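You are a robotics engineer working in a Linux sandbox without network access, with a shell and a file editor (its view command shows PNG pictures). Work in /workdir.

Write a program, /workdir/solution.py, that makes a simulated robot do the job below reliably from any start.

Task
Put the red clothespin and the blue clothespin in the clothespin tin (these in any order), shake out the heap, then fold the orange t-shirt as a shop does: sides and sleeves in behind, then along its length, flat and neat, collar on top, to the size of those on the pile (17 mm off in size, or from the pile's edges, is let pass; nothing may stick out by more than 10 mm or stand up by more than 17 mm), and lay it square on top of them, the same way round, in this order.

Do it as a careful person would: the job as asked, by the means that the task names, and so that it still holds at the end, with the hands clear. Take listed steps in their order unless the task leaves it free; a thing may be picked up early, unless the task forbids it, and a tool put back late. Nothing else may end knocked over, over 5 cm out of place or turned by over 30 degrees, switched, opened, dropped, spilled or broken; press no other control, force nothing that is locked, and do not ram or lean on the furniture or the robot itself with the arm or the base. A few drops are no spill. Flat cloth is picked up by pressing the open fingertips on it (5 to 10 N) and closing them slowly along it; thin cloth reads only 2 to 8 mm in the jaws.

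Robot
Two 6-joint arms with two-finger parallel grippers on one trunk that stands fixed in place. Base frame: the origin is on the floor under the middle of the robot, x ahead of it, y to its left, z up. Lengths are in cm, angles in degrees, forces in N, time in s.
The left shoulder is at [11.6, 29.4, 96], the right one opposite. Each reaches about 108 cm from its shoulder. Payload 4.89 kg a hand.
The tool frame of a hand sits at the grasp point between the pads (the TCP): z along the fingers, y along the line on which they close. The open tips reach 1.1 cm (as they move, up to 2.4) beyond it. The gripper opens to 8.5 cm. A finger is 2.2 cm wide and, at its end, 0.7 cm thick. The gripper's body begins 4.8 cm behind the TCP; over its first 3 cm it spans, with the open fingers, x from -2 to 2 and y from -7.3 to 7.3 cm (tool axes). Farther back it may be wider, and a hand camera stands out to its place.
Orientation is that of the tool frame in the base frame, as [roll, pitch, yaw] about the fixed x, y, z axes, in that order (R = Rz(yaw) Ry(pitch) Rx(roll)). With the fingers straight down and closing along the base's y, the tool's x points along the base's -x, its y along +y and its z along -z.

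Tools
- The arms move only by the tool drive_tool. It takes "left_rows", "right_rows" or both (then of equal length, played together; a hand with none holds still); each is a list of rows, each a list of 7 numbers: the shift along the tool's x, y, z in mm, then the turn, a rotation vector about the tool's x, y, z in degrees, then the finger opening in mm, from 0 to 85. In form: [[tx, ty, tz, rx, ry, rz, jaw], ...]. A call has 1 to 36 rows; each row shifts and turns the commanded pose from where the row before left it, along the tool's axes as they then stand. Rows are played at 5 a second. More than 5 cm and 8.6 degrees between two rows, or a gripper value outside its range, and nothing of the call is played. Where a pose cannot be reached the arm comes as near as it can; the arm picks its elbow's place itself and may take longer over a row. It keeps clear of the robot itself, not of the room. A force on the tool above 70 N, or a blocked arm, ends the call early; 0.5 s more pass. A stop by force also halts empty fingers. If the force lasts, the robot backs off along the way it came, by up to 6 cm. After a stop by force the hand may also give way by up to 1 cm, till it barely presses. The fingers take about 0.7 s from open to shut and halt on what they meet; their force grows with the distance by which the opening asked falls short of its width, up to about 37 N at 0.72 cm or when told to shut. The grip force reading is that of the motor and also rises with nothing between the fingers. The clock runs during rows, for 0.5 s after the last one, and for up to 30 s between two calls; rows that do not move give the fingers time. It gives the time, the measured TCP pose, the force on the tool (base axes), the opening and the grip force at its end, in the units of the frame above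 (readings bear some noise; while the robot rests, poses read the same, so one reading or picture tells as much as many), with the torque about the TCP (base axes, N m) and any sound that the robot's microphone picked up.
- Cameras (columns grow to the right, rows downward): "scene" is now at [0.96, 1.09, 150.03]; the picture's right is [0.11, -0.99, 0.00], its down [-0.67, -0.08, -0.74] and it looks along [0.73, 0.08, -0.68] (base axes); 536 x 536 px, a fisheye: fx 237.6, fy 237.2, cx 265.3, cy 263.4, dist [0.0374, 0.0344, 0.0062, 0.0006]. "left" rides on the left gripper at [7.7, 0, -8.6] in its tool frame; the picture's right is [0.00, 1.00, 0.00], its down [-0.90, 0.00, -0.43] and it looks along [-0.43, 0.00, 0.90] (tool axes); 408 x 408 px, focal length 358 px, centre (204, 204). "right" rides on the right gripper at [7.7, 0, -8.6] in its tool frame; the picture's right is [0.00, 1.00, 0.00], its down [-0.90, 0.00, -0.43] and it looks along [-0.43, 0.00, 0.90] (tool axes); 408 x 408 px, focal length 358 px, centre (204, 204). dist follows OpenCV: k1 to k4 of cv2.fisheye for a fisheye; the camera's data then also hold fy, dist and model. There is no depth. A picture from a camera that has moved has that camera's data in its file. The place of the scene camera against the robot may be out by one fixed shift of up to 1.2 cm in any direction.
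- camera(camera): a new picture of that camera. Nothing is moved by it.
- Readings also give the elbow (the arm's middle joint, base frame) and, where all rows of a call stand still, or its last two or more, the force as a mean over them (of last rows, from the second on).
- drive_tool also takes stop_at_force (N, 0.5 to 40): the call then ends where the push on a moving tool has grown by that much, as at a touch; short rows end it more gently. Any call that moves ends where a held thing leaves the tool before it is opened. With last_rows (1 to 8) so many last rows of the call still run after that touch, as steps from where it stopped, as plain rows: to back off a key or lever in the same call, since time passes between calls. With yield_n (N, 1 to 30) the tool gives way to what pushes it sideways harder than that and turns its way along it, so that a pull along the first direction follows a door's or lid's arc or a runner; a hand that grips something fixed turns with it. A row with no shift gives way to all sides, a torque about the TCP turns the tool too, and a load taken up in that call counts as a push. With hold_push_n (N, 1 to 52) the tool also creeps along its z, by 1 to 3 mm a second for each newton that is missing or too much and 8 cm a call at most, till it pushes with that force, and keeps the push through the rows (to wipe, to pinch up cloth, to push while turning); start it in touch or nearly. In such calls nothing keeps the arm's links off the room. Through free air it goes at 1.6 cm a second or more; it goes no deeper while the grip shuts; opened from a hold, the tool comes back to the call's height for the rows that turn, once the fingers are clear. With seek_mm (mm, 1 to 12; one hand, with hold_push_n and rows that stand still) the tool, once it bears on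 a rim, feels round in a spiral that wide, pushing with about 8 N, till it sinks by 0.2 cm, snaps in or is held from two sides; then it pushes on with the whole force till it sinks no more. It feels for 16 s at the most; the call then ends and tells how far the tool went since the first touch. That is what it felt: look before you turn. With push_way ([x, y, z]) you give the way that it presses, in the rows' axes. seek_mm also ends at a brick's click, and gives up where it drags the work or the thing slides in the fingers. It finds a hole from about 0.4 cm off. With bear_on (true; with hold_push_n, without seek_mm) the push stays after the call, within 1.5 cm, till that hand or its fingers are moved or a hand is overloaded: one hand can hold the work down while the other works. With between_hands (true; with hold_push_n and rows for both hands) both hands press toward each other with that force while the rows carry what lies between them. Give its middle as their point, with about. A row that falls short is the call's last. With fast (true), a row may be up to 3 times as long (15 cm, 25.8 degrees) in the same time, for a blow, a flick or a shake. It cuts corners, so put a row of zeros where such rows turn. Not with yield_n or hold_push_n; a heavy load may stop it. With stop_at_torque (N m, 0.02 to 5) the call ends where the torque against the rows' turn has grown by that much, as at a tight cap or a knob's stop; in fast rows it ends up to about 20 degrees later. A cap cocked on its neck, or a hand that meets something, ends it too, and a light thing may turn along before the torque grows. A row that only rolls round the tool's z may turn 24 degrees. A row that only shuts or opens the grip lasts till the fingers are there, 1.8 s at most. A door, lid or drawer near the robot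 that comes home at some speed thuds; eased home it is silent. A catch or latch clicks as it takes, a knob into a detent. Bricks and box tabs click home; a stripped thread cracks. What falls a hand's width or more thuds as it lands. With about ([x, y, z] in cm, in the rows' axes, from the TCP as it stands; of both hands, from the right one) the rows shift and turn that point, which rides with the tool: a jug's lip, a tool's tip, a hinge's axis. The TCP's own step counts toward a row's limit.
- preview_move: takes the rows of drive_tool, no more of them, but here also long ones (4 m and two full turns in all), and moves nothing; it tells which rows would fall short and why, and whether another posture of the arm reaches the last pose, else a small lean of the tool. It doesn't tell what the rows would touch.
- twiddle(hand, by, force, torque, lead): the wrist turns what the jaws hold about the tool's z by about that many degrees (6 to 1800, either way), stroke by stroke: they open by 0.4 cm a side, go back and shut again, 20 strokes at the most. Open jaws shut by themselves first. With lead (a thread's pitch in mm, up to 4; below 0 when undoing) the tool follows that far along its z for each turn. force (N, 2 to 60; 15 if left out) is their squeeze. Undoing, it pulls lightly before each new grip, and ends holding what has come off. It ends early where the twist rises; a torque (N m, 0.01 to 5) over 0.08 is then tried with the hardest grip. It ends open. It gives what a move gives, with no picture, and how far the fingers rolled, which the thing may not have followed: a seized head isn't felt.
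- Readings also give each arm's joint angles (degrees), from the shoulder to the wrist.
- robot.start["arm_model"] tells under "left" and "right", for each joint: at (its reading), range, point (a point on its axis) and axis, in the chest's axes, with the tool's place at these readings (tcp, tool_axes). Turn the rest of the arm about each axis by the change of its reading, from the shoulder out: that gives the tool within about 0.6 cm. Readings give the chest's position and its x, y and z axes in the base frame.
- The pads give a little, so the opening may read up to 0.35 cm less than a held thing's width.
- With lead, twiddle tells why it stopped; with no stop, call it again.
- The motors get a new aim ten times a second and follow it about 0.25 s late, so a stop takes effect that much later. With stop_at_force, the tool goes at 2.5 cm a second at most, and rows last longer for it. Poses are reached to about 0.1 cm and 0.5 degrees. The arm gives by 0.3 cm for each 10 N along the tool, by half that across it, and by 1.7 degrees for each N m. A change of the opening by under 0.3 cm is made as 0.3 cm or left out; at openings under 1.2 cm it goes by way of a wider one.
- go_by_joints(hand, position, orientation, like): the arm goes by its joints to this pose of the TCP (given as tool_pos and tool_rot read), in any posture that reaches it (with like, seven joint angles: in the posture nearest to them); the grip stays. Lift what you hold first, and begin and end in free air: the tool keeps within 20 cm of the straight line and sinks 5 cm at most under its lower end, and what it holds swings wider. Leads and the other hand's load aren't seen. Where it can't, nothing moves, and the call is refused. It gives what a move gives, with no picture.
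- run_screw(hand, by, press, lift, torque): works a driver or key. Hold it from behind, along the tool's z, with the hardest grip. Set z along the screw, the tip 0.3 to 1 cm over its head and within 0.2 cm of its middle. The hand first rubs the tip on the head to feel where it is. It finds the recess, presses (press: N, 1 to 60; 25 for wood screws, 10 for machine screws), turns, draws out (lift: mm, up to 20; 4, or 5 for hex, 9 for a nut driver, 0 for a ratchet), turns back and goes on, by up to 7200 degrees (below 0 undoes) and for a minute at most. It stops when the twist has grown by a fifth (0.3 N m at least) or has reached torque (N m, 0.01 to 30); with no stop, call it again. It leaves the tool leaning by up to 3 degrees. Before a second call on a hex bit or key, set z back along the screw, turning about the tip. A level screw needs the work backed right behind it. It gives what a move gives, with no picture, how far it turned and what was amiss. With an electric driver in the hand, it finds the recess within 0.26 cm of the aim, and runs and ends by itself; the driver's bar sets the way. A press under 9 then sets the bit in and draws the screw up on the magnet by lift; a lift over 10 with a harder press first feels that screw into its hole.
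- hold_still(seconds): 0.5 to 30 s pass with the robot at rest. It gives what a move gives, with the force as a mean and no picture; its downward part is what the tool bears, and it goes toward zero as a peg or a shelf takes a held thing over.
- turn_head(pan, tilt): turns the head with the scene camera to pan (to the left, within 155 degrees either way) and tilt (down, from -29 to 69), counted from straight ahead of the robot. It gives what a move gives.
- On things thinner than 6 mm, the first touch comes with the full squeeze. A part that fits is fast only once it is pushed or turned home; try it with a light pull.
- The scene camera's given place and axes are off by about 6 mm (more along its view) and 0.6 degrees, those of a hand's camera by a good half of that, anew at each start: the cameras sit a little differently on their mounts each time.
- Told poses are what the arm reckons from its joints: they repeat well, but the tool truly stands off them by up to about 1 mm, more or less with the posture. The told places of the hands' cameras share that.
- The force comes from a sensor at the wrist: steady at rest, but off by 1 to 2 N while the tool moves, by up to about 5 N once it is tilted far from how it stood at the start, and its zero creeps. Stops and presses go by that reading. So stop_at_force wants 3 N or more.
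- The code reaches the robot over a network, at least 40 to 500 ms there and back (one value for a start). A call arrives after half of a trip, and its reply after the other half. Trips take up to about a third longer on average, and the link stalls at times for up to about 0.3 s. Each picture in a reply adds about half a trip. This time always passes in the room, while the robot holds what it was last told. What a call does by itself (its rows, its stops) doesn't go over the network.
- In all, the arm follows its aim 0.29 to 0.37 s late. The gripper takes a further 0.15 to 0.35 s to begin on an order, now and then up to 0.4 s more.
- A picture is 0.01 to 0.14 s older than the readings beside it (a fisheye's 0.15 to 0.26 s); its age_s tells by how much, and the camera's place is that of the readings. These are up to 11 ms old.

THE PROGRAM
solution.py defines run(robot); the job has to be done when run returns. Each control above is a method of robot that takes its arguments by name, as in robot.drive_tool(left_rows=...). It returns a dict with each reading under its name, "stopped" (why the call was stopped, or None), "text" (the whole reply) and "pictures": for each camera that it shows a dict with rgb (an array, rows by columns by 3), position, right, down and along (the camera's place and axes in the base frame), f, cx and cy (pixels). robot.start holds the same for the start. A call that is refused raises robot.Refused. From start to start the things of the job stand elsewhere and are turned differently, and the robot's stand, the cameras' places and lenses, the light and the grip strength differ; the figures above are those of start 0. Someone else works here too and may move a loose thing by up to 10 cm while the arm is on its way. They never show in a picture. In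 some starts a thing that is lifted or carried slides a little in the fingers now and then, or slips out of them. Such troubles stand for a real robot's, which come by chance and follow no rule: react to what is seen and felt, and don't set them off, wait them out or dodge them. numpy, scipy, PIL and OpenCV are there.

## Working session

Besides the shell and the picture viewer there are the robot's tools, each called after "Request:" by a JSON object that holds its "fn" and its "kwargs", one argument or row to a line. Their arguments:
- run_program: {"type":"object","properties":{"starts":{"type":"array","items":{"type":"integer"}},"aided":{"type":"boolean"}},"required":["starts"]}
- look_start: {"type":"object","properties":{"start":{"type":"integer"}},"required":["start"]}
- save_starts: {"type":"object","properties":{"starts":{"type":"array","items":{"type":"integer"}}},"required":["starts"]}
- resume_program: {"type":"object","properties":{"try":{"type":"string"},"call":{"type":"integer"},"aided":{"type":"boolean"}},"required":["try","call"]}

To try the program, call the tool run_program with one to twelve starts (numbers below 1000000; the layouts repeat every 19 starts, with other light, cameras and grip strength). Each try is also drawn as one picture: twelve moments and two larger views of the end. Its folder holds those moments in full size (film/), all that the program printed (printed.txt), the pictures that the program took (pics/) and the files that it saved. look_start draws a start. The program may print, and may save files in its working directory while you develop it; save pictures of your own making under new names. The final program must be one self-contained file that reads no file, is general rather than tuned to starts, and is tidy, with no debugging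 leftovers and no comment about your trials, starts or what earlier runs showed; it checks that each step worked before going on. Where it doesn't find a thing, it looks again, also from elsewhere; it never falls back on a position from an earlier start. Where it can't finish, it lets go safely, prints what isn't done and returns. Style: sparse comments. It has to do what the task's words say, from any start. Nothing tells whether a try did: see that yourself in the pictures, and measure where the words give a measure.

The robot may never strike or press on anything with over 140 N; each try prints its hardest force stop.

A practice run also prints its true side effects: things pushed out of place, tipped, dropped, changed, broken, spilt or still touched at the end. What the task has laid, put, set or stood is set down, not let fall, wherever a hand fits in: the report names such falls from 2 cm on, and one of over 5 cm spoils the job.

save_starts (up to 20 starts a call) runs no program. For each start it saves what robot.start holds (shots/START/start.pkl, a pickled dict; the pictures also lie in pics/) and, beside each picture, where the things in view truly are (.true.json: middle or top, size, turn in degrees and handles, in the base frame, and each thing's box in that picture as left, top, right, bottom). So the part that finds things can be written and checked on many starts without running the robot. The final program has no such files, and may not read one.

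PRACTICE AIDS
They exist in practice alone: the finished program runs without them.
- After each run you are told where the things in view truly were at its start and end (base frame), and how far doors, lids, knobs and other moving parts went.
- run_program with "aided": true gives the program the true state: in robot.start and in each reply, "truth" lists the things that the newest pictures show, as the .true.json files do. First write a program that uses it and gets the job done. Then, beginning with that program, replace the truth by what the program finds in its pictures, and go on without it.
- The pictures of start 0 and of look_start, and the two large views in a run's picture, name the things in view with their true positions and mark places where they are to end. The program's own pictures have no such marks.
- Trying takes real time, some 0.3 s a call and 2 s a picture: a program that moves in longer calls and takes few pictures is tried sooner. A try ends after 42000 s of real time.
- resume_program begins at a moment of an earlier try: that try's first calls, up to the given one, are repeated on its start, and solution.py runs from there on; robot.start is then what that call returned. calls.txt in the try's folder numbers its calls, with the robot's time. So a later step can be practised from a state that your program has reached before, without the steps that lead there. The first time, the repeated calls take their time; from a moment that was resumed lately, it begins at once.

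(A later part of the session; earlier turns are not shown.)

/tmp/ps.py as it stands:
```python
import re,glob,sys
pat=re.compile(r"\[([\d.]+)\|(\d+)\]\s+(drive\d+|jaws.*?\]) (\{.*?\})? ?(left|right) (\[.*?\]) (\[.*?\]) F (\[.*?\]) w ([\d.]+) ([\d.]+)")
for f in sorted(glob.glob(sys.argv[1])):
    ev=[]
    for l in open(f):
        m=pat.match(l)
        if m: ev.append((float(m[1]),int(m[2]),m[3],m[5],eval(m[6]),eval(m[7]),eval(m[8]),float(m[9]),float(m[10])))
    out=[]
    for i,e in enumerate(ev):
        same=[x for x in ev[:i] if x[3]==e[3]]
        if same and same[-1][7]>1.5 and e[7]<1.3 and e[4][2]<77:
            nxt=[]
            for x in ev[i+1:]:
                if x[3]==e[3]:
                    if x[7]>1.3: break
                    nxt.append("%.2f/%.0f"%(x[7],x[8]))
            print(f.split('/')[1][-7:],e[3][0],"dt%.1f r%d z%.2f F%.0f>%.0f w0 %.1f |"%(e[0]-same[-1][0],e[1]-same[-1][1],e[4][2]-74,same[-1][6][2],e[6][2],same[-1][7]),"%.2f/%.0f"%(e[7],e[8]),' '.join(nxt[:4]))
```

```bash
cd /workdir; grep -v "shot\|right \[" runs/004_start0/log.txt | cut -c1-190 | sed -n 8,60p; grep -n "def pinch" -A16 dev/old_handle.py | head -40; python3 /tmp/ps.py 'runs/00[45]_start*/log.txt' | sed 's/start//; s/^_//' | cut -c1-75 | head -70
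```

```text
19:def pinch_pose(rig, hand, xy, closing, around=0.0):
20-    """Tool axes and yaw with both fingertips level, closing as nearly as may be along the given heading."""
21-    out = outward(rig, hand, xy)
22-    wanted = around + wrap(closing - 90 - around, 180)
23-    choices = [(lean + 0.6 * abs(off), lean, wanted + off) for lean in range(0, 56, 5) for off in range(-90, 91, 15)]
24-    for _, lean, yaw in sorted(choices):
25-        gain = np.cos(np.radians(yaw - out))
26-        if np.linalg.norm(xy - rig.arms[hand].foot) > 93 + 0.42 * lean * abs(gain):
27-            continue
28-        rot = fingers_down(yaw, lean * np.sign(gain))
29-        if all(rig.arms[hand].reaches(above(xy, h), rot) for h in (0, 7)):
30-            return rot, yaw
31-    return None
32-
33-
34-def heel(rot):
35-    """From the lowest edge of the fingertips to their middle."""
0 l dt7.2 r438 z0.48 F7>8 w0 3.1 | 0.24/8 0.20/7 0.20/6 0.20/7
0 l dt7.2 r710 z0.76 F18>12 w0 3.1 | 0.36/16 0.32/14 0.32/14
0 r dt4.5 r518 z0.43 F4>5 w0 3.0 | 0.28/37 0.28/37 0.28/37 0.28/37 0.28/37
0 l dt4.5 r518 z0.39 F6>8 w0 3.1 | 0.32/37 0.32/37 0.32/37 0.32/37 0.32/37
0 l dt7.4 r793 z0.54 F10>11 w0 3.0 | 0.44/12 0.40/11 0.36/9 0.24/5 0.24/6
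0 r dt7.4 r793 z0.82 F8>8 w0 3.0 | 0.28/36 0.28/37 0.24/37 0.24/37 0.24/36
0 l dt4.0 r244 z0.47 F9>9 w0 3.1 | 0.32/37 0.32/37 0.32/37 0.32/37 0.32/37
0 r dt4.0 r244 z0.57 F10>10 w0 3.1 | 0.44/36 0.44/36 0.44/37 0.44/36 0.44/3
1 l dt2.7 r148 z0.32 F5>6 w0 2.2 | 0.28/41 0.24/40 0.24/40 0.24/40
1 l dt3.0 r137 z0.27 F6>7 w0 2.2 | 0.20/34 0.20/34 0.20/34 0.20/34
1 r dt3.0 r327 z0.30 F5>7 w0 2.2 | 0.24/43 0.24/43 0.24/43 0.24/42 0.24/43
1 l dt3.0 r327 z0.44 F12>8 w0 2.3 | 0.16/35 0.12/34 0.12/35 0.12/34 0.12/34
1 l dt6.2 r547 z0.50 F8>8 w0 2.2 | 0.24/42 0.24/43 0.20/43 0.20/43 0.20/43
1 r dt6.2 r547 z0.32 F5>7 w0 2.2 | 0.32/43 0.32/42 0.32/43 0.32/43 0.32/43
1 l dt2.3 r193 z0.49 F8>8 w0 2.2 | 0.20/36 0.20/35 0.20/35 0.20/36 0.20/36
1 r dt2.3 r193 z0.56 F11>9 w0 2.3 | 0.20/43 0.20/43 0.20/42 0.20/43 0.20/43
10 l dt2.7 r148 z0.26 F5>5 w0 2.2 | 0.20/42 0.20/42 0.20/43 0.20/43
10 l dt4.3 r242 z0.35 F8>4 w0 2.2 | 0.11/43 0.11/43 0.11/43 0.11/42
10 r dt9.1 r886 z0.26 F3>4 w0 2.2 | 0.25/20 0.25/20 0.25/19 0.25/20 0.25/19
10 l dt9.1 r886 z1.57 F29>26 w0 2.3 | 0.25/43 0.25/43 0.25/43 0.25/43 0.25/
10 l dt7.6 r720 z0.57 F12>6 w0 2.2 | 0.17/39 0.17/39 0.17/39 0.17/39 0.17/3
10 r dt7.6 r720 z0.33 F5>7 w0 2.2 | 0.53/9 0.48/8 0.48/8 0.48/7 0.48/7
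10 l dt3.0 r237 z0.43 F11>8 w0 2.3 | 0.20/37 0.20/38 0.20/37 0.20/37 0.20/3
10 r dt3.0 r237 z0.66 F14>10 w0 2.2 | 0.28/43 0.28/42 0.28/43 0.28/42 0.28/
11 l dt8.6 r507 z0.16 F2>6 w0 3.8 | 0.68/6 0.61/4 0.61/4
11 l dt8.2 r783 z0.41 F6>8 w0 3.8 | 0.54/3 0.27/26 0.27/26
11 r dt8.5 r630 z0.23 F1>6 w0 3.8 | 0.44/26 0.44/26 0.41/25 0.44/26 0.41/26
11 l dt8.5 r630 z0.30 F4>6 w0 3.8 | 0.65/6 0.48/2 0.48/2 0.51/4 0.51/3
11 l dt8.3 r394 z0.10 F1>2 w0 3.8 | 0.61/6 0.61/4 0.61/4 0.54/4 0.54/3
11 r dt8.3 r560 z0.26 F2>4 w0 3.8 | 0.65/3 0.37/26 0.37/26 0.37/26 0.37/26
11 l dt7.9 r193 z0.35 F6>7 w0 3.8 | 0.65/3 0.31/26 0.31/26 0.31/26 0.31/26
11 r dt3.9 r84 z-0.01 F1>3 w0 3.8 | 0.00/21 0.00/21
11 r dt2.2 r40 z-0.01 F1>7 w0 4.0 | 0.00/19 0.00/18 0.00/19 0.00/19 0.00/19
2 l dt3.6 r183 z0.23 F2>8 w0 3.7 | 0.43/28 0.40/27 0.40/27 0.40/27
2 l dt7.3 r568 z0.56 F8>11 w0 3.9 | 0.65/12 0.43/27 0.43/27 0.43/27
2 r dt7.7 r592 z0.23 F1>5 w0 3.9 | 0.40/8 0.40/9 0.40/8 0.40/8 0.40/8
2 l dt7.7 r592 z-0.01 F2>7 w0 3.9 | 0.36/4 0.36/4 0.36/5 0.40/6 0.40/6
2 l dt3.6 r247 z0.22 F5>7 w0 3.8 | 0.47/27 0.47/27 0.47/27 0.47/27 0.47/27
2 r dt3.6 r247 z0.38 F5>9 w0 3.8 | 0.43/27 0.43/27 0.40/27 0.40/27 0.40/26
2 l dt7.6 r495 z0.37 F6>10 w0 3.9 | 0.40/6 0.36/6 0.32/5 0.32/5 0.32/6
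2 r dt7.6 r495 z0.53 F8>11 w0 3.9 | 0.47/17 0.43/17 0.43/17 0.43/16 0.43/17
3 l dt7.8 r405 z0.35 F3>5 w0 3.0 | 0.48/6 0.29/43 0.29/43
3 l dt26.6 r2078 z-0.03 F1>3 w0 3.0 | 0.12/43 0.12/42 0.12/43
3 r dt3.7 r285 z0.23 F3>6 w0 3.0 | 0.20/43 0.20/43 0.20/43 0.20/42 0.20/42
3 r dt3.5 r388 z0.40 F4>6 w0 3.0 | 0.23/43 0.23/43 0.23/43 0.23/43 0.23/43
3 l dt12.9 r589 z0.27 F6>6 w0 3.0 | 0.60/5 0.29/43 0.29/43 0.29/43 0.29/43
3 r dt12.9 r589 z0.26 F3>6 w0 3.0 | 0.36/43 0.29/42 0.29/43 0.29/43 0.29/43
4 l dt3.9 r207 z0.27 F3>5 w0 2.2 | 0.36/36 0.32/36 0.32/36
4 l dt7.5 r512 z0.16 F6>4 w0 2.2 | 0.36/21 0.32/22 0.32/35
4 r dt4.4 r486 z0.23 F4>6 w0 2.2 | 0.15/36 0.15/35 0.15/36 0.15/36 0.15/36
4 l dt4.4 r486 z0.37 F8>8 w0 2.2 | 0.43/35 0.43/36 0.41/36 0.41/36 0.41/36
4 l dt9.2 r665 z0.28 F8>8 w0 2.2 | 0.28/36 0.24/35 0.24/35 0.24/36 0.24/36
4 r dt9.2 r665 z0.47 F3>4 w0 2.2 | 0.20/36 0.20/36 0.20/36 0.20/35 0.20/36
4 l dt3.9 r330 z0.34 F9>8 w0 2.3 | 0.20/36 0.20/36 0.20/36 0.20/35 0.20/36
4 r dt3.9 r330 z0.46 F11>10 w0 2.3 | 0.24/36 0.24/36 0.24/36 0.24/36 0.24/3
5 l dt9.0 r435 z0.57 F2>6 w0 3.8 | 0.51/6 0.51/5 0.51/5 0.51/6
5 l dt7.6 r711 z0.36 F9>9 w0 3.9 | 0.51/5 0.37/38 0.31/38 0.31/38
5 r dt7.9 r688 z0.40 F4>8 w0 3.8 | 0.65/10 0.61/8 0.61/9 0.65/10 0.61/9
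5 l dt7.9 r688 z0.24 F4>10 w0 3.8 | 0.31/38 0.31/38 0.31/38 0.31/37 0.31/38
5 l dt8.4 r852 z0.43 F9>11 w0 3.9 | 0.68/7 0.54/4 0.41/38 0.41/38 0.41/38
5 r dt8.4 r852 z0.31 F4>7 w0 3.8 | 0.68/8 0.65/6 0.61/4 0.00/24 0.00/24
5 l dt13.6 r443 z1.26 F14>24 w0 4.1 | 0.44/38 0.44/38 0.44/38 0.37/38 0.37/
5 r dt4.5 r99 z0.88 F3>6 w0 3.8 | 0.31/38 0.27/38 0.27/38 0.27/38 0.27/38
6 l dt3.3 r213 z0.51 F8>6 w0 3.0 | 0.31/35 0.31/35 0.27/34 0.27/35 0.27/35
6 l dt7.4 r756 z0.82 F20>10 w0 3.1 | 0.20/12 0.20/11 0.20/11 0.20/12
6 r dt8.0 r863 z0.37 F6>7 w0 3.0 | 0.31/33 0.31/32 0.31/32 0.31/32 0.31/32
6 l dt8.0 r863 z0.33 F10>6 w0 3.2 | 0.39/11 0.35/10 0.31/8 0.27/8 0.27/7
6 l dt3.2 r300 z0.52 F9>9 w0 3.0 | 0.39/34 0.35/35 0.35/35 0.31/35 0.31/35
6 r dt2.9 r203 z0.31 F6>5 w0 3.0 | 0.31/36 0.31/35 0.31/35 0.31/35 0.31/35
6 l dt4.1 r162 z0.48 F10>7 w0 3.0 | 0.47/23 0.47/22 0.43/21 0.39/21 0.39/34grep: runs/004_start0/log.txt: No such file or directory
```

```bash
cd /workdir; cat dev/sheet2.py; ls runs/008_start1 runs/008_start1/pics | tr '\n' ' '; python3 dev/sheet2.py 5 1.0 runs/008_start1/top_0{17,21,25,29,43}.png runs/008_start5/top_0{17,21,25,29,45}.png runs/008_start9/top_0{21,25,29,33,49}.png
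```

```text
import sys,glob,cv2,numpy as np
# sheet2.py cols scale files...
cols,scale=int(sys.argv[1]),float(sys.argv[2]); ims=[]
for f in sys.argv[3:]:
    im=cv2.imread(f)
    if im is None: continue
    im=cv2.resize(im,None,fx=scale,fy=scale,interpolation=cv2.INTER_AREA); cv2.putText(im,f.split('start')[-1].replace('top_','')[:-4],(3,13),0,0.45,(0,255,255),1); ims.append(im)
H=max(i.shape[0] for i in ims);W=max(i.shape[1] for i in ims); ims=[np.pad(i,((0,H-i.shape[0]),(0,W-i.shape[1]),(0,0))) for i in ims]; ims+=[ims[0]*0]*(-len(ims)%cols)
cv2.imwrite('/tmp/o.png',np.vstack([np.hstack(ims[i:i+cols]) for i in range(0,len(ims),cols)]))
runs/008_start1: calls.txt film film.png log.txt pics printed.txt shot_000_left.pkl shot_001_right.pkl shot_002_left.pkl shot_003_right.pkl shot_004_left.pkl shot_005_right.pkl shot_006_scene.pkl shot_007_left.pkl shot_008_right.pkl shot_009_left.pkl shot_010_right.pkl shot_011_scene.pkl shot_012_left.pkl shot_013_right.pkl shot_014_scene.pkl shot_015_left.pkl shot_016_right.pkl shot_017_left.pkl shot_018_right.pkl shot_019_left.pkl shot_020_right.pkl shot_021_left.pkl shot_022_right.pkl shot_023_left.pkl shot_024_right.pkl shot_025_left.pkl shot_026_right.pkl shot_027_left.pkl shot_028_right.pkl shot_029_right.pkl shot_030_right.pkl shot_031_right.pkl shot_032_left.pkl shot_033_right.pkl shot_034_left.pkl shot_035_right.pkl shot_036_scene.pkl shot_037_left.pkl shot_038_right.pkl shot_039_left.pkl shot_040_right.pkl shot_041_right.pkl shot_042_right.pkl shot_043_right.pkl shot_044_right.pkl solution.py top_002.png top_004.png top_006.png top_009.png top_011.png top_014.png top_017.png top_021.png top_025.png top_029.png top_043.png top_045.png  runs/008_start1/pics: 000_left.json 000_left.png 000_right.json 000_right.png 000_scene.json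 000_scene.png 002_left.json 002_left.png 003_right.json 003_right.png 016_left.json 016_left.png 017_right.json 017_right.png 030_left.json 030_left.png 031_right.json 031_right.png 041_scene.json 041_scene.png 046_left.json 046_left.png 047_right.json 047_right.png 070_left.json 070_left.png 071_right.json 071_right.png 080_scene.json 080_scene.png 084_left.json 084_left.png 085_right.json 085_right.png 094_scene.json 094_scene.png 100_left.json 100_left.png 101_right.json 101_right.png 107_left.json 107_left.png 108_right.json 108_right.png 111_left.json 111_left.png 112_right.json 112_right.png 122_left.json 122_left.png 123_right.json 123_right.png 126_left.json 126_left.png 127_right.json 127_right.png 133_left.json 133_left.png 134_right.json 134_right.png 138_left.json 138_left.png 139_right.json 139_right.png 141_right.json 141_right.png 143_right.json 143_right.png 151_right.json 151_right.png 155_left.json 155_left.png 156_right.json 156_right.png 158_left.json 158_left.png 159_right.json 159_right.png 161_scene.json 161_scene.png 162_left.json 162_left.png 163_right.json 163_right.png 165_left.json 165_left.png 166_right.json 166_right.png 169_right.json 169_right.png 171_right.json 171_right.png 179_right.json 179_right.png 181_right.json 181_right.png 
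```

View /tmp/o.png

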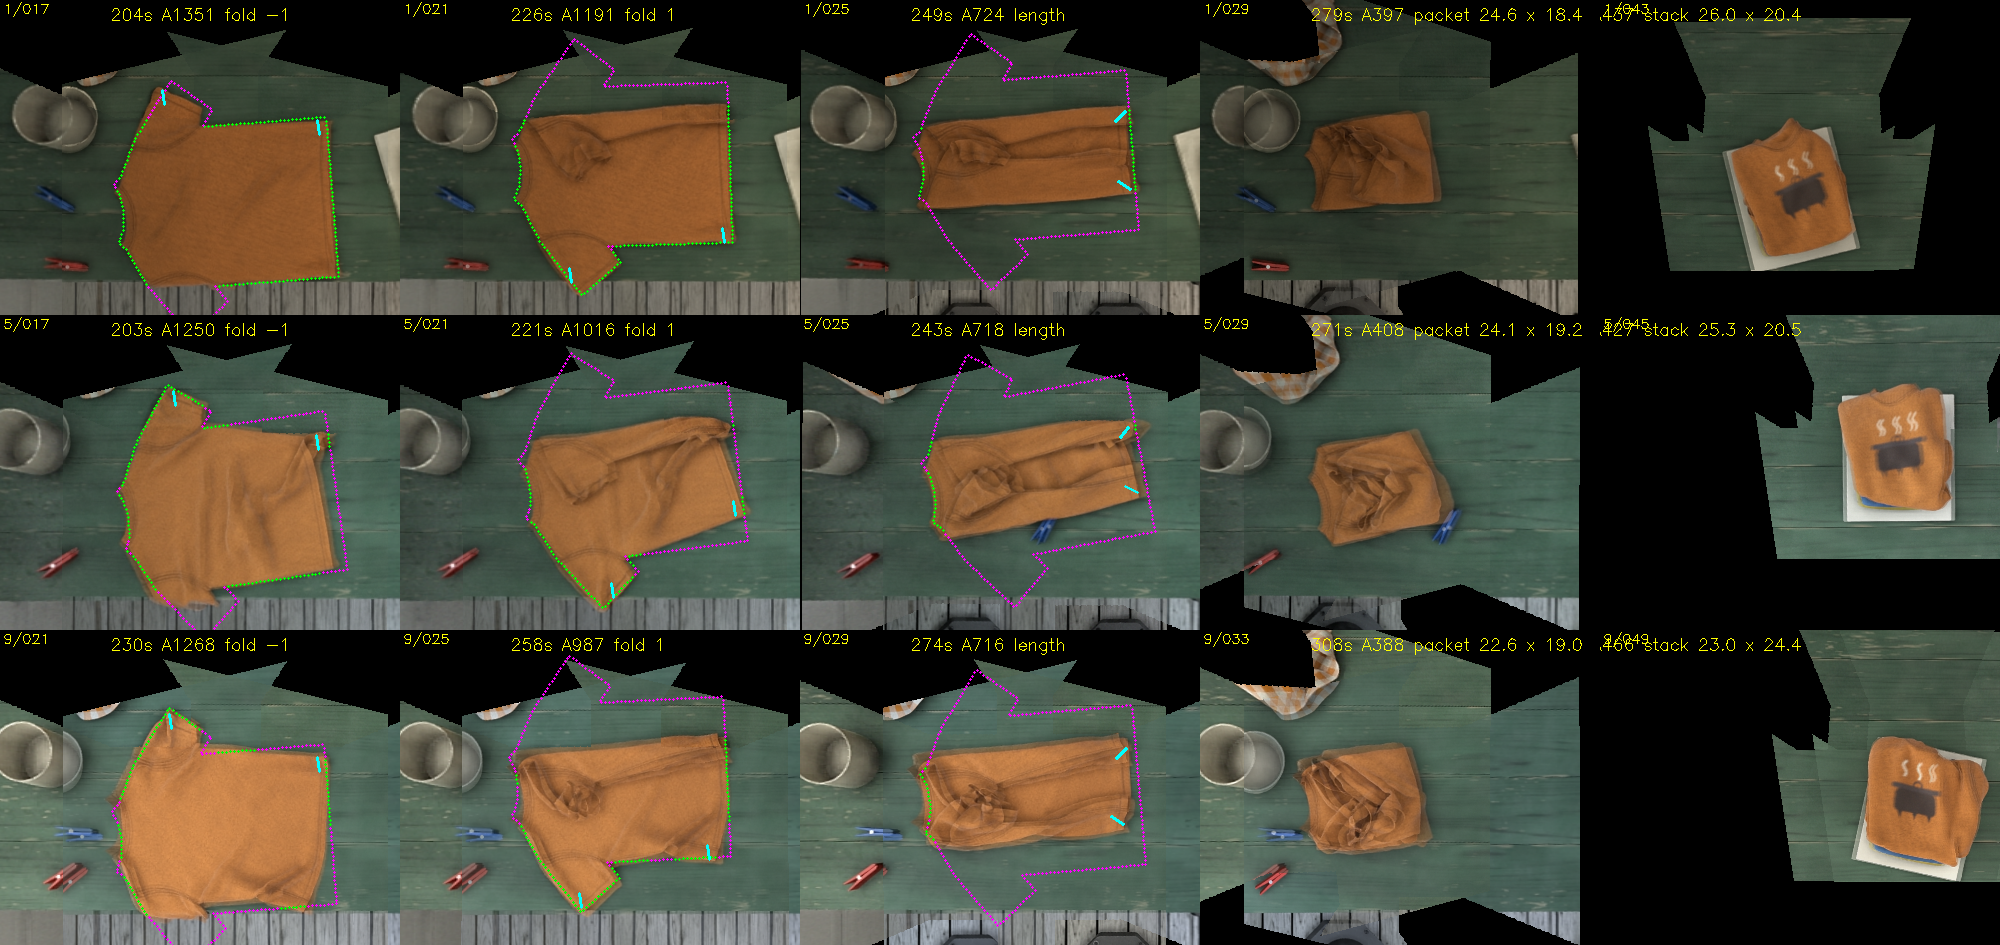

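```bash
cd /workdir; grep -v "^   side" runs/008_start1/log.txt | sed -n '/fold -1/,$p' | sed -E "s/; the commanded pose.*//" | cut -c1-420 | grep -v "w 8\." | head -120
```

```text
SIGHT 17 1351 True fold -1
FOLD {'left': [([94.6, 21.3, 75.1], [1.0, -8.0], -85), ([105.0, 21.0, 75.0], [21.0, -18.0], -85), ([100.4, 20.6, 80.9], [17.0, -6.0], -85), ([91.9, 20.0, 83.0], [18.0, -3.0], -85), ([83.5, 19.3, 80.9], [29.0, 1.0], -85), ([78.9, 18.9, 75.8], [35.0, 3.0], -85), ([75.9, 18.7, 76.1], [35.0, 3.0], -85), ([75.4, 18.7, 80.8], [35.0, 3.0], -85)], 'right': [([88.5, -8.7, 75.0], [0.0, 0.0], 95), ([97.8, -8.0, 75.0], [20.0, 0.
[208.3|5134]   drive11  left [94.52, 21.57, 81.97] [-179.9, 8.0, 94.5] F [0.3, 0.2, 0.2] w 2.24 0.0
[208.3|5134]   drive11  right [89.66, -8.59, 81.99] [180.0, -0.1, -85.5] F [-0.2, 0.4, -0.4] w 2.2 0.0
[209.8|5150]   drive4  left [95.73, 21.43, 74.31] [-179.9, 8.0, 94.5] F [0.1, 0.1, 2.6] w 2.24 0.1
[209.8|5150]   drive4  right [89.63, -8.58, 74.24] [-179.9, -0.1, -85.5] F [-0.5, -0.1, 2.7] w 2.2 0.1
[216.6|5310]   drive6  left [94.69, 21.32, 74.3] [179.9, 7.9, 94.5] F [1.5, 0.7, 4.2] w 0.2 42.6
[216.6|5310]   drive6  right [88.63, -8.62, 74.21] [-179.8, 0.1, -85.5] F [1.0, -0.6, 5.6] w 0.2 43.3
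[220.9|5474]   drive18  left [78.78, 18.94, 75.75] [145.2, 0.0, 94.7] F [-0.3, -0.2, -0.8] w 0.16 42.8
[220.9|5474]   drive18  right [90.48, -8.57, 75.77] [-145.2, -0.1, -85.6] F [0.6, 1.0, -1.4] w 0.2 43.3
  shot 17 left ([[90.2, -10.1, 76.4], [66.3, -11.2, 74.4], [56.4, 20.2, 74.4], [79.8, 20.2, 76.6]], [80.5, 30.8, 74.3], 0.79, 77.2)
  shot 18 right ([[90.2, -10.1, 76.4], [66.3, -11.2, 74.4], [56.4, 20.2, 74.4], [79.8, 20.2, 76.6]], [80.5, 30.8, 74.3], 0.79, 77.2)
[223.2|5518]   drive6  left [75.37, 18.58, 80.82] [145.1, 0.0, 94.3] F [-0.5, -0.4, -0.7] w 1.76 0.0
[223.2|5518]   drive6  right [87.04, -8.79, 80.74] [-144.7, 0.0, -85.6] F [0.2, 1.5, -1.3] w 1.8 0.1
  shot 19 left ([[89.9, -10.2, 75.7], [66.3, -11.2, 74.4], [56.4, 20.2, 74.4], [79.6, 19.9, 76.2]], [80.5, 30.8, 74.3], 0.79, 76.8)
  shot 20 right ([[89.9, -10.2, 75.7], [66.3, -11.2, 74.4], [56.4, 20.2, 74.4], [79.6, 19.9, 76.2]], [80.5, 30.8, 74.3], 0.79, 76.8)
SIGHT 21 1191 True 
FAR EDGE off [-3.1, -0.8] [ 82.6 -10.9  91.8]
   corner left [31.  25.1]
   corner right [ 0.3 15.8]
SIGHT 21 1191 True fold 1
FOLD {'left': [([61.1, 21.1, 75.0], [0.0, 0.0], -85), ([61.1, 21.1, 75.0], [0.0, 0.0], -85), ([65.5, 21.5, 80.6], [-6.0, -1.0], -85), ([73.4, 22.2, 82.6], [-17.0, -2.0], -85), ([81.3, 22.8, 80.6], [-29.0, -12.0], -85), ([85.7, 23.2, 76.2], [-15.0, -3.0], -85), ([88.7, 23.5, 76.5], [-15.0, -13.0], -85), ([89.2, 23.5, 81.2], [-15.0, -23.0], -85)], 'right': [([69.1, -9.5, 75.0], [0.0, 0.0], 95), ([69.1, -9.5, 75.0], [0.
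[230.1|5540]   drive9  left [60.01, 21.08, 82.0] [-180.0, -0.1, 94.9] F [-0.1, -0.1, 0.4] w 2.24 0.0
[230.1|5540]   drive9  right [67.96, -9.52, 82.02] [-180.0, 0.0, -85.1] F [0.0, -0.1, -0.1] w 2.2 0.1
[231.6|5569]   drive4  left [59.95, 20.97, 74.19] [179.9, -0.1, 94.9] F [-0.6, 0.7, 6.4] w 2.24 0.0
[231.6|5569]   drive4  right [67.96, -9.63, 74.24] [-180.0, 0.0, -85.1] F [-1.1, 0.1, 5.3] w 2.2 0.0
[234.6|5692]   drive6  left [61.01, 21.06, 74.19] [179.9, 0.1, 94.9] F [-0.8, 0.6, 5.7] w 0.0 34.5
[234.6|5692]   drive6  right [69.12, -9.5, 74.23] [179.9, -0.1, -85.1] F [-2.4, 0.6, 6.5] w 0.24 6.8
[236.5|5773]   drive2  left [60.42, 20.97, 81.99] [-179.7, -0.3, 94.9] F [0.0, 0.0, -0.5] w 2.8 0.1
[238.0|5835]   drive4  left [60.4, 21.04, 74.2] [-179.9, -0.3, 94.9] F [-1.1, 0.5, 4.5] w 2.8 0.1
[240.8|5926]   drive6  left [61.84, 21.11, 74.21] [-180.0, -0.2, 94.9] F [-2.3, -0.2, 7.2] w 0.32 43.0
[244.4|6095]   drive14  left [85.75, 23.24, 76.2] [-164.5, 2.0, 95.3] F [-0.3, 0.4, 0.4] w 0.32 42.8
[244.4|6095]   drive14  right [82.96, -8.27, 76.15] [165.4, 8.2, -86.2] F [-0.9, 0.0, -0.1] w 0.24 6.0
  shot 21 left ([[89.6, -10.0, 75.6], [81.9, -9.5, 76.1], [83.2, 23.4, 75.9], [80.5, 19.9, 75.7]], [79.2, 30.8, 74.3], 0.49, 77.7)
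  shot 22 right ([[89.6, -10.0, 75.6], [81.9, -9.5, 76.2], [83.2, 23.4, 75.9], [80.5, 19.9, 75.7]], [79.2, 30.8, 74.3], 0.49, 77.7)
[247.0|6165]   drive8  left [89.21, 23.57, 81.06] [-162.6, 20.8, 97.9] F [-0.3, 0.6, -0.4] w 1.8 0.0
[247.0|6165]   drive8  right [86.63, -7.96, 81.16] [174.8, -2.4, -84.9] F [-0.3, 0.0, -1.1] w 1.84 0.0
  shot 23 left ([[89.6, -10.0, 75.6], [83.4, -10.0, 75.8], [83.0, 23.5, 76.2], [80.1, 19.8, 75.7]], [79.2, 30.8, 74.3], 0.49, 77.8)
  shot 24 right ([[89.6, -10.0, 75.6], [83.4, -10.0, 75.8], [83.0, 23.5, 76.2], [80.1, 19.8, 75.7]], [79.2, 30.8, 74.3], 0.49, 77.8)
SIGHT 25 724 True 
STRIP [ 85.  -10.9  94.5] 42.90672036984941 18.26381968673128 [array([-0.026,  9.362]), array([ 0.025, -9.222])]
SIGHT 25 724 True length
FOLD {'left': [([92.4, -9.8, 75.6], [8.0, -41.0], 105), ([92.2, -9.0, 75.0], [8.0, -41.0], 105), ([91.7, -2.6, 80.9], [7.0, -32.0], 105), ([90.8, 8.9, 83.0], [-5.0, -33.0], 105), ([89.8, 20.5, 80.9], [4.0, -34.0], 105), ([89.3, 26.9, 77.0], [3.0, -35.0], 105), ([89.1, 29.9, 77.3], [3.0, -35.0], 105), ([89.1, 30.4, 82.0], [3.0, -35.0], 105)], 'right': [([79.4, -9.4, 75.6], [26.0, -19.0], -35), ([78.7, -9.2, 75.0], [26
[256.8|6188]   drive26  left [91.12, -9.3, 81.85] [179.7, -31.8, -75.1] F [-0.5, 0.1, -0.7] w 2.24 0.0
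[256.8|6188]   drive26  right [78.77, -10.25, 82.05] [-179.7, 32.0, 144.9] F [-0.1, 0.4, -0.7] w 2.16 0.1
[258.3|6200]   drive4  left [92.14, -9.89, 74.93] [-180.0, -32.1, -75.3] F [-0.1, 0.3, 5.2] w 2.24 0.1
[258.3|6200]   drive4  right [78.86, -10.31, 75.01] [-179.9, 32.3, 144.9] F [-1.3, 0.5, 7.8] w 2.16 0.5
[265.1|6306]   drive6  left [92.51, -9.79, 74.92] [-179.9, -32.1, -75.5] F [-1.8, -0.4, 5.4] w 0.24 5.5
[265.1|6306]   drive6  right [79.51, -9.49, 74.99] [179.8, 32.4, 144.7] F [-1.3, -1.0, 6.3] w 0.16 42.8
[269.8|6376]   drive20  left [89.32, 26.91, 77.0] [172.9, -34.4, -72.9] F [0.2, 0.0, -0.4] w 0.24 5.4
[269.8|6376]   drive20  right [75.93, 25.0, 76.94] [170.7, 21.0, 142.8] F [0.2, 0.6, -0.9] w 0.16 42.9
  shot 25 left ([[88.3, 26.6, 76.8], [80.9, 23.1, 76.1], [83.2, 25.1, 76.2], [80.1, 21.3, 75.5]], [78.9, 32.0, 74.3], 0.27, 79.8)
  shot 26 right ([[88.3, 26.6, 76.8], [80.9, 23.1, 76.1], [83.2, 25.1, 76.2], [80.1, 21.3, 75.5]], [78.9, 32.0, 74.3], 0.27, 79.8)
[272.6|6404]   drive8  left [89.0, 30.33, 82.07] [173.1, -33.8, -73.5] F [0.1, 0.2, -0.6] w 1.84 0.1
[272.6|6404]   drive8  right [75.67, 28.32, 82.12] [162.2, 15.3, 142.2] F [-0.2, 0.7, -1.3] w 1.76 0.1
  shot 27 left ([[87.0, 27.3, 76.9], [80.9, 23.0, 76.1], [83.2, 25.1, 76.2], [80.1, 21.2, 75.6]], [78.9, 32.0, 74.3], 0.28, 79.9)
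  shot 28 right ([[87.0, 27.3, 76.9], [80.9, 23.0, 76.1], [83.2, 25.1, 76.2], [80.1, 21.2, 75.6]], [78.9, 32.0, 74.3], 0.28, 79.9)
SIGHT 29 397 True 
SIGHT 29 397 True packet 24.6 x 18.4
  shot 29 right ([[87.0, 27.3, 76.9], [80.9, 23.0, 76.1], [83.2, 25.1, 76.2], [80.1, 21.2, 75.6]], [78.9, 32.0, 74.3], 0.28, 79.9)
  shot 30 right ([[87.0, 27.3, 76.9], [80.9, 23.0, 76.1], [83.2, 25.1, 76.2], [80.1, 21.2, 75.6]], [78.9, 32.0, 74.3], 0.28, 79.9)
PILE [ 77.86 -35.23] 18.3 21.8 17.9 {'name': 'folded blue t-shirt', 'centre': [78.2, -35.1, 77.9], 'size': [18.9, 22.9, 2.1], 'yaw': -72.0, 'tilt': 0, 'foot_top_z': [76.9, 79.0]}
[287.8|6433]   drive14  right [79.95, -50.14, 83.97] [179.8, 0.1, -71.5] F [-0.2, 0.4, -0.7] w 6.04 0.0
[292.7|6442]   drive21 {'stop_at_force': 6} right [80.0, -50.15, 73.68] [179.8, 0.1, -71.6] F [-0.4, 0.0, -0.8] w 6.04 0.1
[293.9|6444]   drive2  right [79.41, -48.54, 73.68] [179.8, 0.1, -71.6] F [0.1, -0.2, -1.0] w 6.04 0.0
[297.2|6455]   drive13  right [76.66, -30.33, 73.62] [-180.0, -0.1, -75.9] F [-0.5, -3.7, 0.0] w 6.04 0.2
[298.8|6458]   drive4  right [76.83, -32.29, 85.98] [-180.0, 0.0, -75.9] F [-0.4, 0.2, -1.4] w 6.04 0.0
  shot 31 right ([[87.0, 27.3, 76.9], [80.9, 23.0, 76.1], [83.2, 25.1, 76.2], [80.1, 21.2, 75.6]], [78.9, 32.0, 74.3], 0.28, 79.9)
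PILE [ 75.75 -17.38] 15.9 21.8 18.0 {'name': 'folded blue t-shirt', 'centre': [76.1, -17.3, 77.9], 'size': [18.9, 22.9, 2.1], 'yaw': -75.0, 'tilt': 0, 'foot_top_z': [76.9, 79.0]}
LAY 0 [-6. 39.] {'left': [([87.6, 13.1, 78.0], [4.0, 21.0], -174), ([86.5, 21.9, 94.6], [6.0, 1.0], -169), ([87.1, 11.5, 102.0], [20.0, -13.0], -137), ([86.5, 0.4, 101.4], [34.0, -2.0], -102), ([85.7, -10.2, 101.0], [37.0, 17.0], -72), ([85.7, -10.2, 99.5], [37.0, 17.0], -72), ([79.6, -11.9, 95.7], [40.0, 18.0], -72), ([71.5, -14.3, 88.9], [47.0, 21.0], -71), ([66.4, -15.7, 83.2], [53.0, 22.0], -71), ([65.4, -16.0, 8
[306.1|6473]   drive13  left [87.33, 10.85, 81.97] [-157.9, -5.4, 4.9] F [0.0, 0.4, -0.5] w 3.64 0.0
[306.1|6473]   drive13  right [80.11, 9.33, 81.99] [152.5, 35.4, 170.3] F [-0.7, 2.1, -2.0] w 3.64 0.0
[307.7|6488]   drive4  left [88.39, 10.5, 75.2] [-158.0, -5.5, 5.0] F [-0.7, -0.2, 0.2] w 3.64 0.0
[307.7|6488]   drive4  right [80.17, 9.36, 75.78] [152.4, 35.6, 170.3] F [-0.7, 2.4, -1.4] w 3.64 0.1
  shot 32 left ([[86.6, 27.4, 76.6], [80.9, 23.0, 76.1], [83.2, 25.1, 76.2], [80.1, 21.2, 75.6]], [78.9, 32.0, 74.3], 0.28, 79.9)
  shot 33 right ([[86.6, 27.4, 76.6], [80.9, 23.0, 76.1], [83.2, 25.1, 76.1], [80.1, 21.2, 75.6]], [78.9, 32.0, 74.3], 0.28, 79.9)
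[310.7|6565]   drive8  left [88.22, 11.61, 74.67] [-157.9, -5.5, 4.9] F [-0.6, -1.0, 2.1] w 0.28 42.4
[310.7|6565]   drive8  right [80.04, 10.47, 75.31] [152.3, 35.7, 170.2] F [-0.6, 1.1, 1.8] w 0.48 9.5
  shot 34 left ([[87.4, 26.9, 76.6], [81.0, 23.3, 76.2], [83.3, 25.3, 76.2], [80.2, 21.4, 75.6]], [78.9, 32.2, 74.3], 0.27, 79.9)
  shot 35 right ([[87.4, 26.9, 76.6], [81.0, 23.3, 76.2], [83.3, 25.3, 76.2], [80.2, 21.4, 75.6]], [78.9, 32.2, 74.3], 0.27, 79.9)
[316.3|6687]   drive22  left [85.71, -10.3, 101.0] [140.0, -4.8, 109.8] F [-0.9, -0.5, -1.2] w 0.24 42.9
[316.3|6687]   drive22  right [88.09, -18.3, 100.93] [-132.9, 28.9, -46.9] F [-1.9, 2.4, -2.8] w 0.44 7.2
  shot 36 scene ([[82.6, -6.5, 83.7], [89.0, -18.7, 84.2], [87.3, -15.2, 79.6], [90.3, -16.6, 84.7]], [91.7, -14.0, 76.7], 0.1, 102.0)
  shot 37 left ([[82.0, -6.9, 83.8], [88.9, -18.6, 84.3], [87.1, -14.9, 79.7], [90.3, -16.4, 84.8]], [91.9, -13.7, 76.8], 0.1, 102.1)
  shot 38 right ([[81.7, -6.3, 84.0], [88.9, -18.6, 84.3], [87.1, -15.0, 79.7], [90.3, -16.4, 84.8]], [91.7, -13.8, 76.8], 0.1, 102.1)
[320.8|6807]   drive16  left [65.41, -16.03, 80.29] [119.7, -2.7, 111.1] F [-1.1, -0.1, -0.4] w 0.24 42.9
[320.8|6807]   drive16  right [67.69, -24.1, 80.3] [-114.1, 18.2, -39.0] F [-1.6, 3.1, -0.8] w 0.44 7.0
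  shot 39 left ([[76.3, -8.8, 79.4], [81.4, -22.6, 79.9], [86.3, -15.3, 79.1], [83.3, -18.1, 80.2]], [89.4, -14.6, 78.6], 0.31, 82.7)
  shot 40 right ([[76.3, -8.8, 79.4], [81.4, -22.6, 79.9], [86.3, -15.3, 79.1], [83.3, -18.1, 80.2]], [89.4, -14.6, 78.6], 0.31, 82.7)
[323.6|6852]   drive9  left [58.7, -17.93, 85.26] [119.7, -2.7, 111.1] F [-1.2, 0.1, -1.5] w 1.64 0.1
[323.6|6852]   drive9  right [60.97, -26.05, 85.29] [-114.1, 18.2, -39.0] F [-1.6, 2.5, -2.1] w 1.84 0.1
[328.4|6861]   drive19  left [56.01, 44.01, 104.04] [-179.7, -0.2, 109.6] F [-0.2, -0.4, -0.3] w 1.64 0.1
  shot 41 right ([[76.4, -8.8, 79.3], [81.5, -22.6, 79.8], [86.3, -15.3, 79.1], [83.4, -18.0, 80.1]], [89.4, -14.6, 78.4], 0.31, 82.7)
  shot 42 right ([[76.4, -8.8, 79.3], [81.5, -22.6, 79.8], [86.3, -15.3, 79.1], [83.4, -18.0, 80.1]], [89.4, -14.6, 78.4], 0.31, 82.7)
SIGHT 43 437 True stack 26.0 x 20.4
MISSES [[-1.3, -0.9], [0.5, -3.2], [2.8, 1.4], [4.6, -0.9]]
[334.6|6876]   drive10  left [55.99, 43.96, 103.99] [-180.0, 0.1, 109.6] F [0.1, 0.3, -0.4] w 1.64 0.1
[334.6|6876]   drive10  right [73.64, -2.82, 83.99] [179.9, -0.1, 106.0] F [-0.8, 0.8, -0.4] w 6.0 0.0
[339.6|6887]   drive21 {'stop_at_force': 6} right [73.55, -2.65, 73.67] [-180.0, -0.1, 106.0] F [-0.2, 0.5, -0.4] w 6.0 0.1
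[340.7|6896]   drive2  right [74.0, -4.1, 73.74] [179.9, -0.3, 105.9] F [-0.8, 4.6, -0.2] w 6.0 0.1
[344.1|6919]   drive13  right [75.55, -22.18, 73.74] [-179.9, -0.1, 108.0] F [-0.6, 6.0, 0.2] w 6.04 0.3
[345.6|6927]   drive4  right [75.3, -20.29, 85.95] [-179.8, 0.1, 107.9] F [-0.7, 0.3, -1.2] w 6.0 0.0
  shot 43 right ([[78.3, -26.8, 79.3], [84.3, -40.2, 79.8], [88.6, -32.6, 79.1], [85.9, -35.6, 80.1]], [91.7, -31.7, 78.4], 0.31, 82.7)
  shot 44 right ([[78.3, -26.8, 79.3], [84.3, -40.2, 79.8], [88.6, -32.6, 79.1], [85.9, -35.6, 80.1]], [91.7, -31.7, 78.4], 0.31, 82.7)
SIGHT 45 435 True stack 26.0 x 20.4
BACK [ 78.4 -35.3  16.9] [ 77.9 -35.2  18.3] {'name': 'folded blue t-shirt', 'centre': [78.5, -35.3, 77.9], 'size': [18.9, 22.9, 2.1], 'yaw': -71.0, 'tilt': 0, 'foot_top_z': [76.9, 79.0]}
```

```bash
cd /workdir; python3 dev/sheet2.py 5 1.0 runs/008_start1/pics/{107_left,108_right,126_left,133_left,134_right,138_left,139_right,155_left,156_right,158_left,159_right,162_left,163_right,165_left,166_right}.png
```

```text
(no output)
```

View /tmp/o.png

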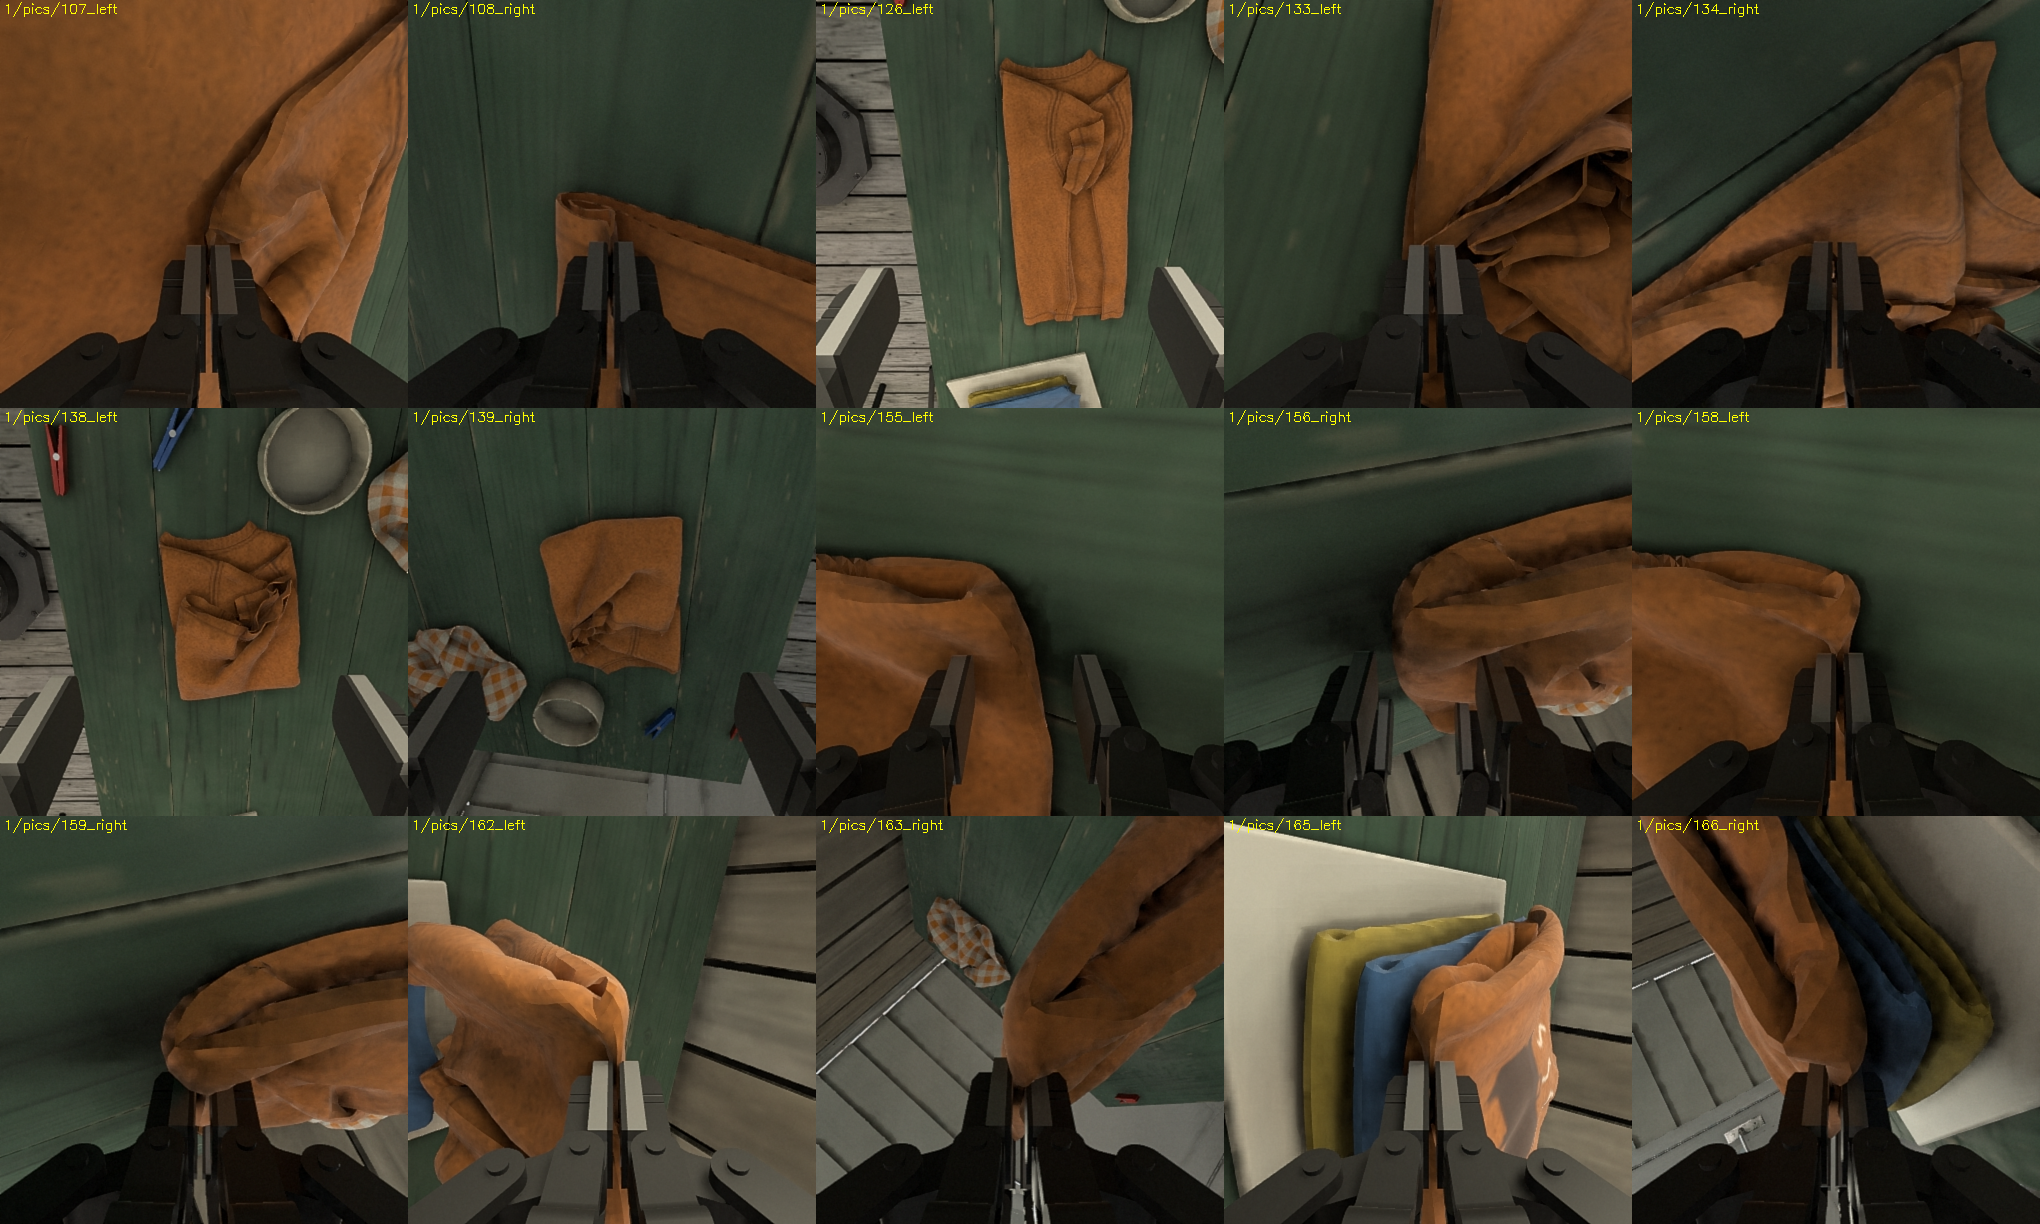

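```bash
cd /workdir; python3 - <<'E'
import glob,cv2,numpy as np
rows=[]
for k in (1,5,9):
    fs=sorted(glob.glob('runs/008_start%d/pics/*.png'%k))
    sc=[f for f in fs if 'scene' in f][-1]; i=fs.index(sc)
    s=cv2.imread(sc)[100:236,230:366]; s=cv2.resize(s,(408,408),interpolation=cv2.INTER_CUBIC)
    ims=[s]+[cv2.imread(fs[j]) for j in (i+1,i+2,i+3)]+[cv2.imread(fs[i+5])]
    rows.append(np.hstack(ims))
cv2.imwrite('/tmp/o.png',np.vstack(rows))
E
for k in 5 9; do grep "MISSES\|STRIP\|BACK\|^PILE" runs/008_start$k/log.txt | cut -c1-200; grep shot runs/008_start$k/log.txt | tail -3 | head -1; done; tail -5 runs/006_start5/log.txt | cut -c1-150; tail -3 runs/007_start2/log.txt | cut -c1-150; tail -2 runs/003_start0/printed.txt | cut -c1-150
```

```text
STRIP [ 87.4 -12.3 100.6] 42.697561569904586 19.274235320864733 [array([0.018, 9.013]), array([-0.026, -8.03 ])]
PILE [ 86.98 -38.84] -0.2 22.2 18.3 {'name': 'folded blue t-shirt', 'centre': [87.1, -39.1, 77.9], 'size': [18.9, 22.9, 2.1], 'yaw': -92.0, 'tilt': 0, 'foot_top_z': [76.9, 79.0]}
PILE [ 82.   -17.15] 2.4 22.2 18.3 {'name': 'folded blue t-shirt', 'centre': [82.1, -17.3, 77.9], 'size': [18.9, 22.9, 2.1], 'yaw': -89.0, 'tilt': 0, 'foot_top_z': [76.9, 79.0]}
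MISSES [[-2.0, -0.5], [0.7, -2.3], [-0.0, 2.8], [2.7, 1.0]]
BACK [ 87.5 -38.9   1.8] [ 87.  -38.8  -0.2] {'name': 'folded blue t-shirt', 'centre': [87.9, -39.1, 77.9], 'size': [18.9, 22.9, 2.1], 'yaw': -89.0, 'tilt': 0, 'foot_top_z': [76.9, 79.0]}
  shot 42 right ([[88.3, -14.5, 79.1], [84.4, -24.6, 79.8], [88.3, -18.6, 79.3], [91.0, -16.7, 79.1]], [94.8, -17.2, 78.5], 0.3, 83.5)
STRIP [ 84.  -11.3  95. ] 41.96202915775467 18.418663944738583 [array([3.00e-03, 8.83e+00]), array([ 4.000e-03, -8.982e+00])]
PILE [ 79.59 -42.16] -12.1 22.0 18.1 {'name': 'folded blue t-shirt', 'centre': [79.6, -41.9, 77.9], 'size': [18.9, 22.9, 2.1], 'yaw': -103.0, 'tilt': 0, 'foot_top_z': [76.9, 79.0]}
PILE [ 82.18 -17.64] -10.3 22.0 18.1 {'name': 'folded blue t-shirt', 'centre': [82.2, -17.4, 77.9], 'size': [18.9, 22.9, 2.1], 'yaw': -101.0, 'tilt': 0, 'foot_top_z': [76.9, 79.0]}
MISSES [[0.5, 2.1], [1.0, -3.7], [1.4, 2.7], [2.0, -3.2]]
BACK [ 79.6 -43.1 -11.5] [ 79.6 -42.2 -12.1] {'name': 'folded blue t-shirt', 'centre': [79.9, -42.8, 77.9], 'size': [18.9, 22.9, 2.1], 'yaw': -101.0, 'tilt': 0, 'foot_top_z': [76.9, 79.0]}
  shot 46 right ([[90.1, -9.1, 78.0], [82.1, -27.6, 78.1], [87.0, -25.9, 79.1], [91.1, -16.3, 80.0]], [93.3, -16.9, 79.2], 0.33, 83.2)
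  shot 11 right ([[83.9, 8.9, 74.2], [77.7, 2.2, 74.2], [76.8, -1.7, 74.1], [90.5, 10.3, 74.1]], [88.3, -7.2, 74.2], 0.2, 81.3)
PILE [ 7.30987774e+01 -3.92414832e+01 -3.82370341e-02] 21.982673799585555 18.10151011720186
(array([ 7.30987774e+01, -3.92414832e+01, -3.82370341e-02]), np.float64(21.982673799585555), np.float64(18.10151011720186))
{'folded blue t-shirt': {'name': 'folded blue t-shirt', 'centre': [84.3, -39.2, 77.9], 'size': [18.9, 22.9, 2.1], 'yaw': -90.0, 'tilt': 0, 'foot_top_z
wall 1798712378.0984602
(array([ 62.31113823, -35.58616615,   2.91916561]), np.float64(21.735680907093908), np.float64(18.03569886286994))
{'folded blue t-shirt': {'name': 'folded blue t-shirt', 'centre': [73.3, -34.9, 77.9], 'size': [18.9, 22.9, 2.1], 'yaw': -86.0, 'tilt': 0, 'foot_top_z
wall 1798712554.5350642
[21.5] still left [81.86, 3.47, 112.54] [-179.9, 6.1, 150.4] F [-1.0, -0.6, -0.9] w 1.32 33.5 wall 452.9
{'name': 'orange t-shirt', 'centre': [82.2, 3.2, 106.8], 'corners': [[87.8, -3.8, 105.0], [88.8, 8.8, 102.2], [73.2, 7.0, 105.2], [74.8, -0.1, 109.5]]
```

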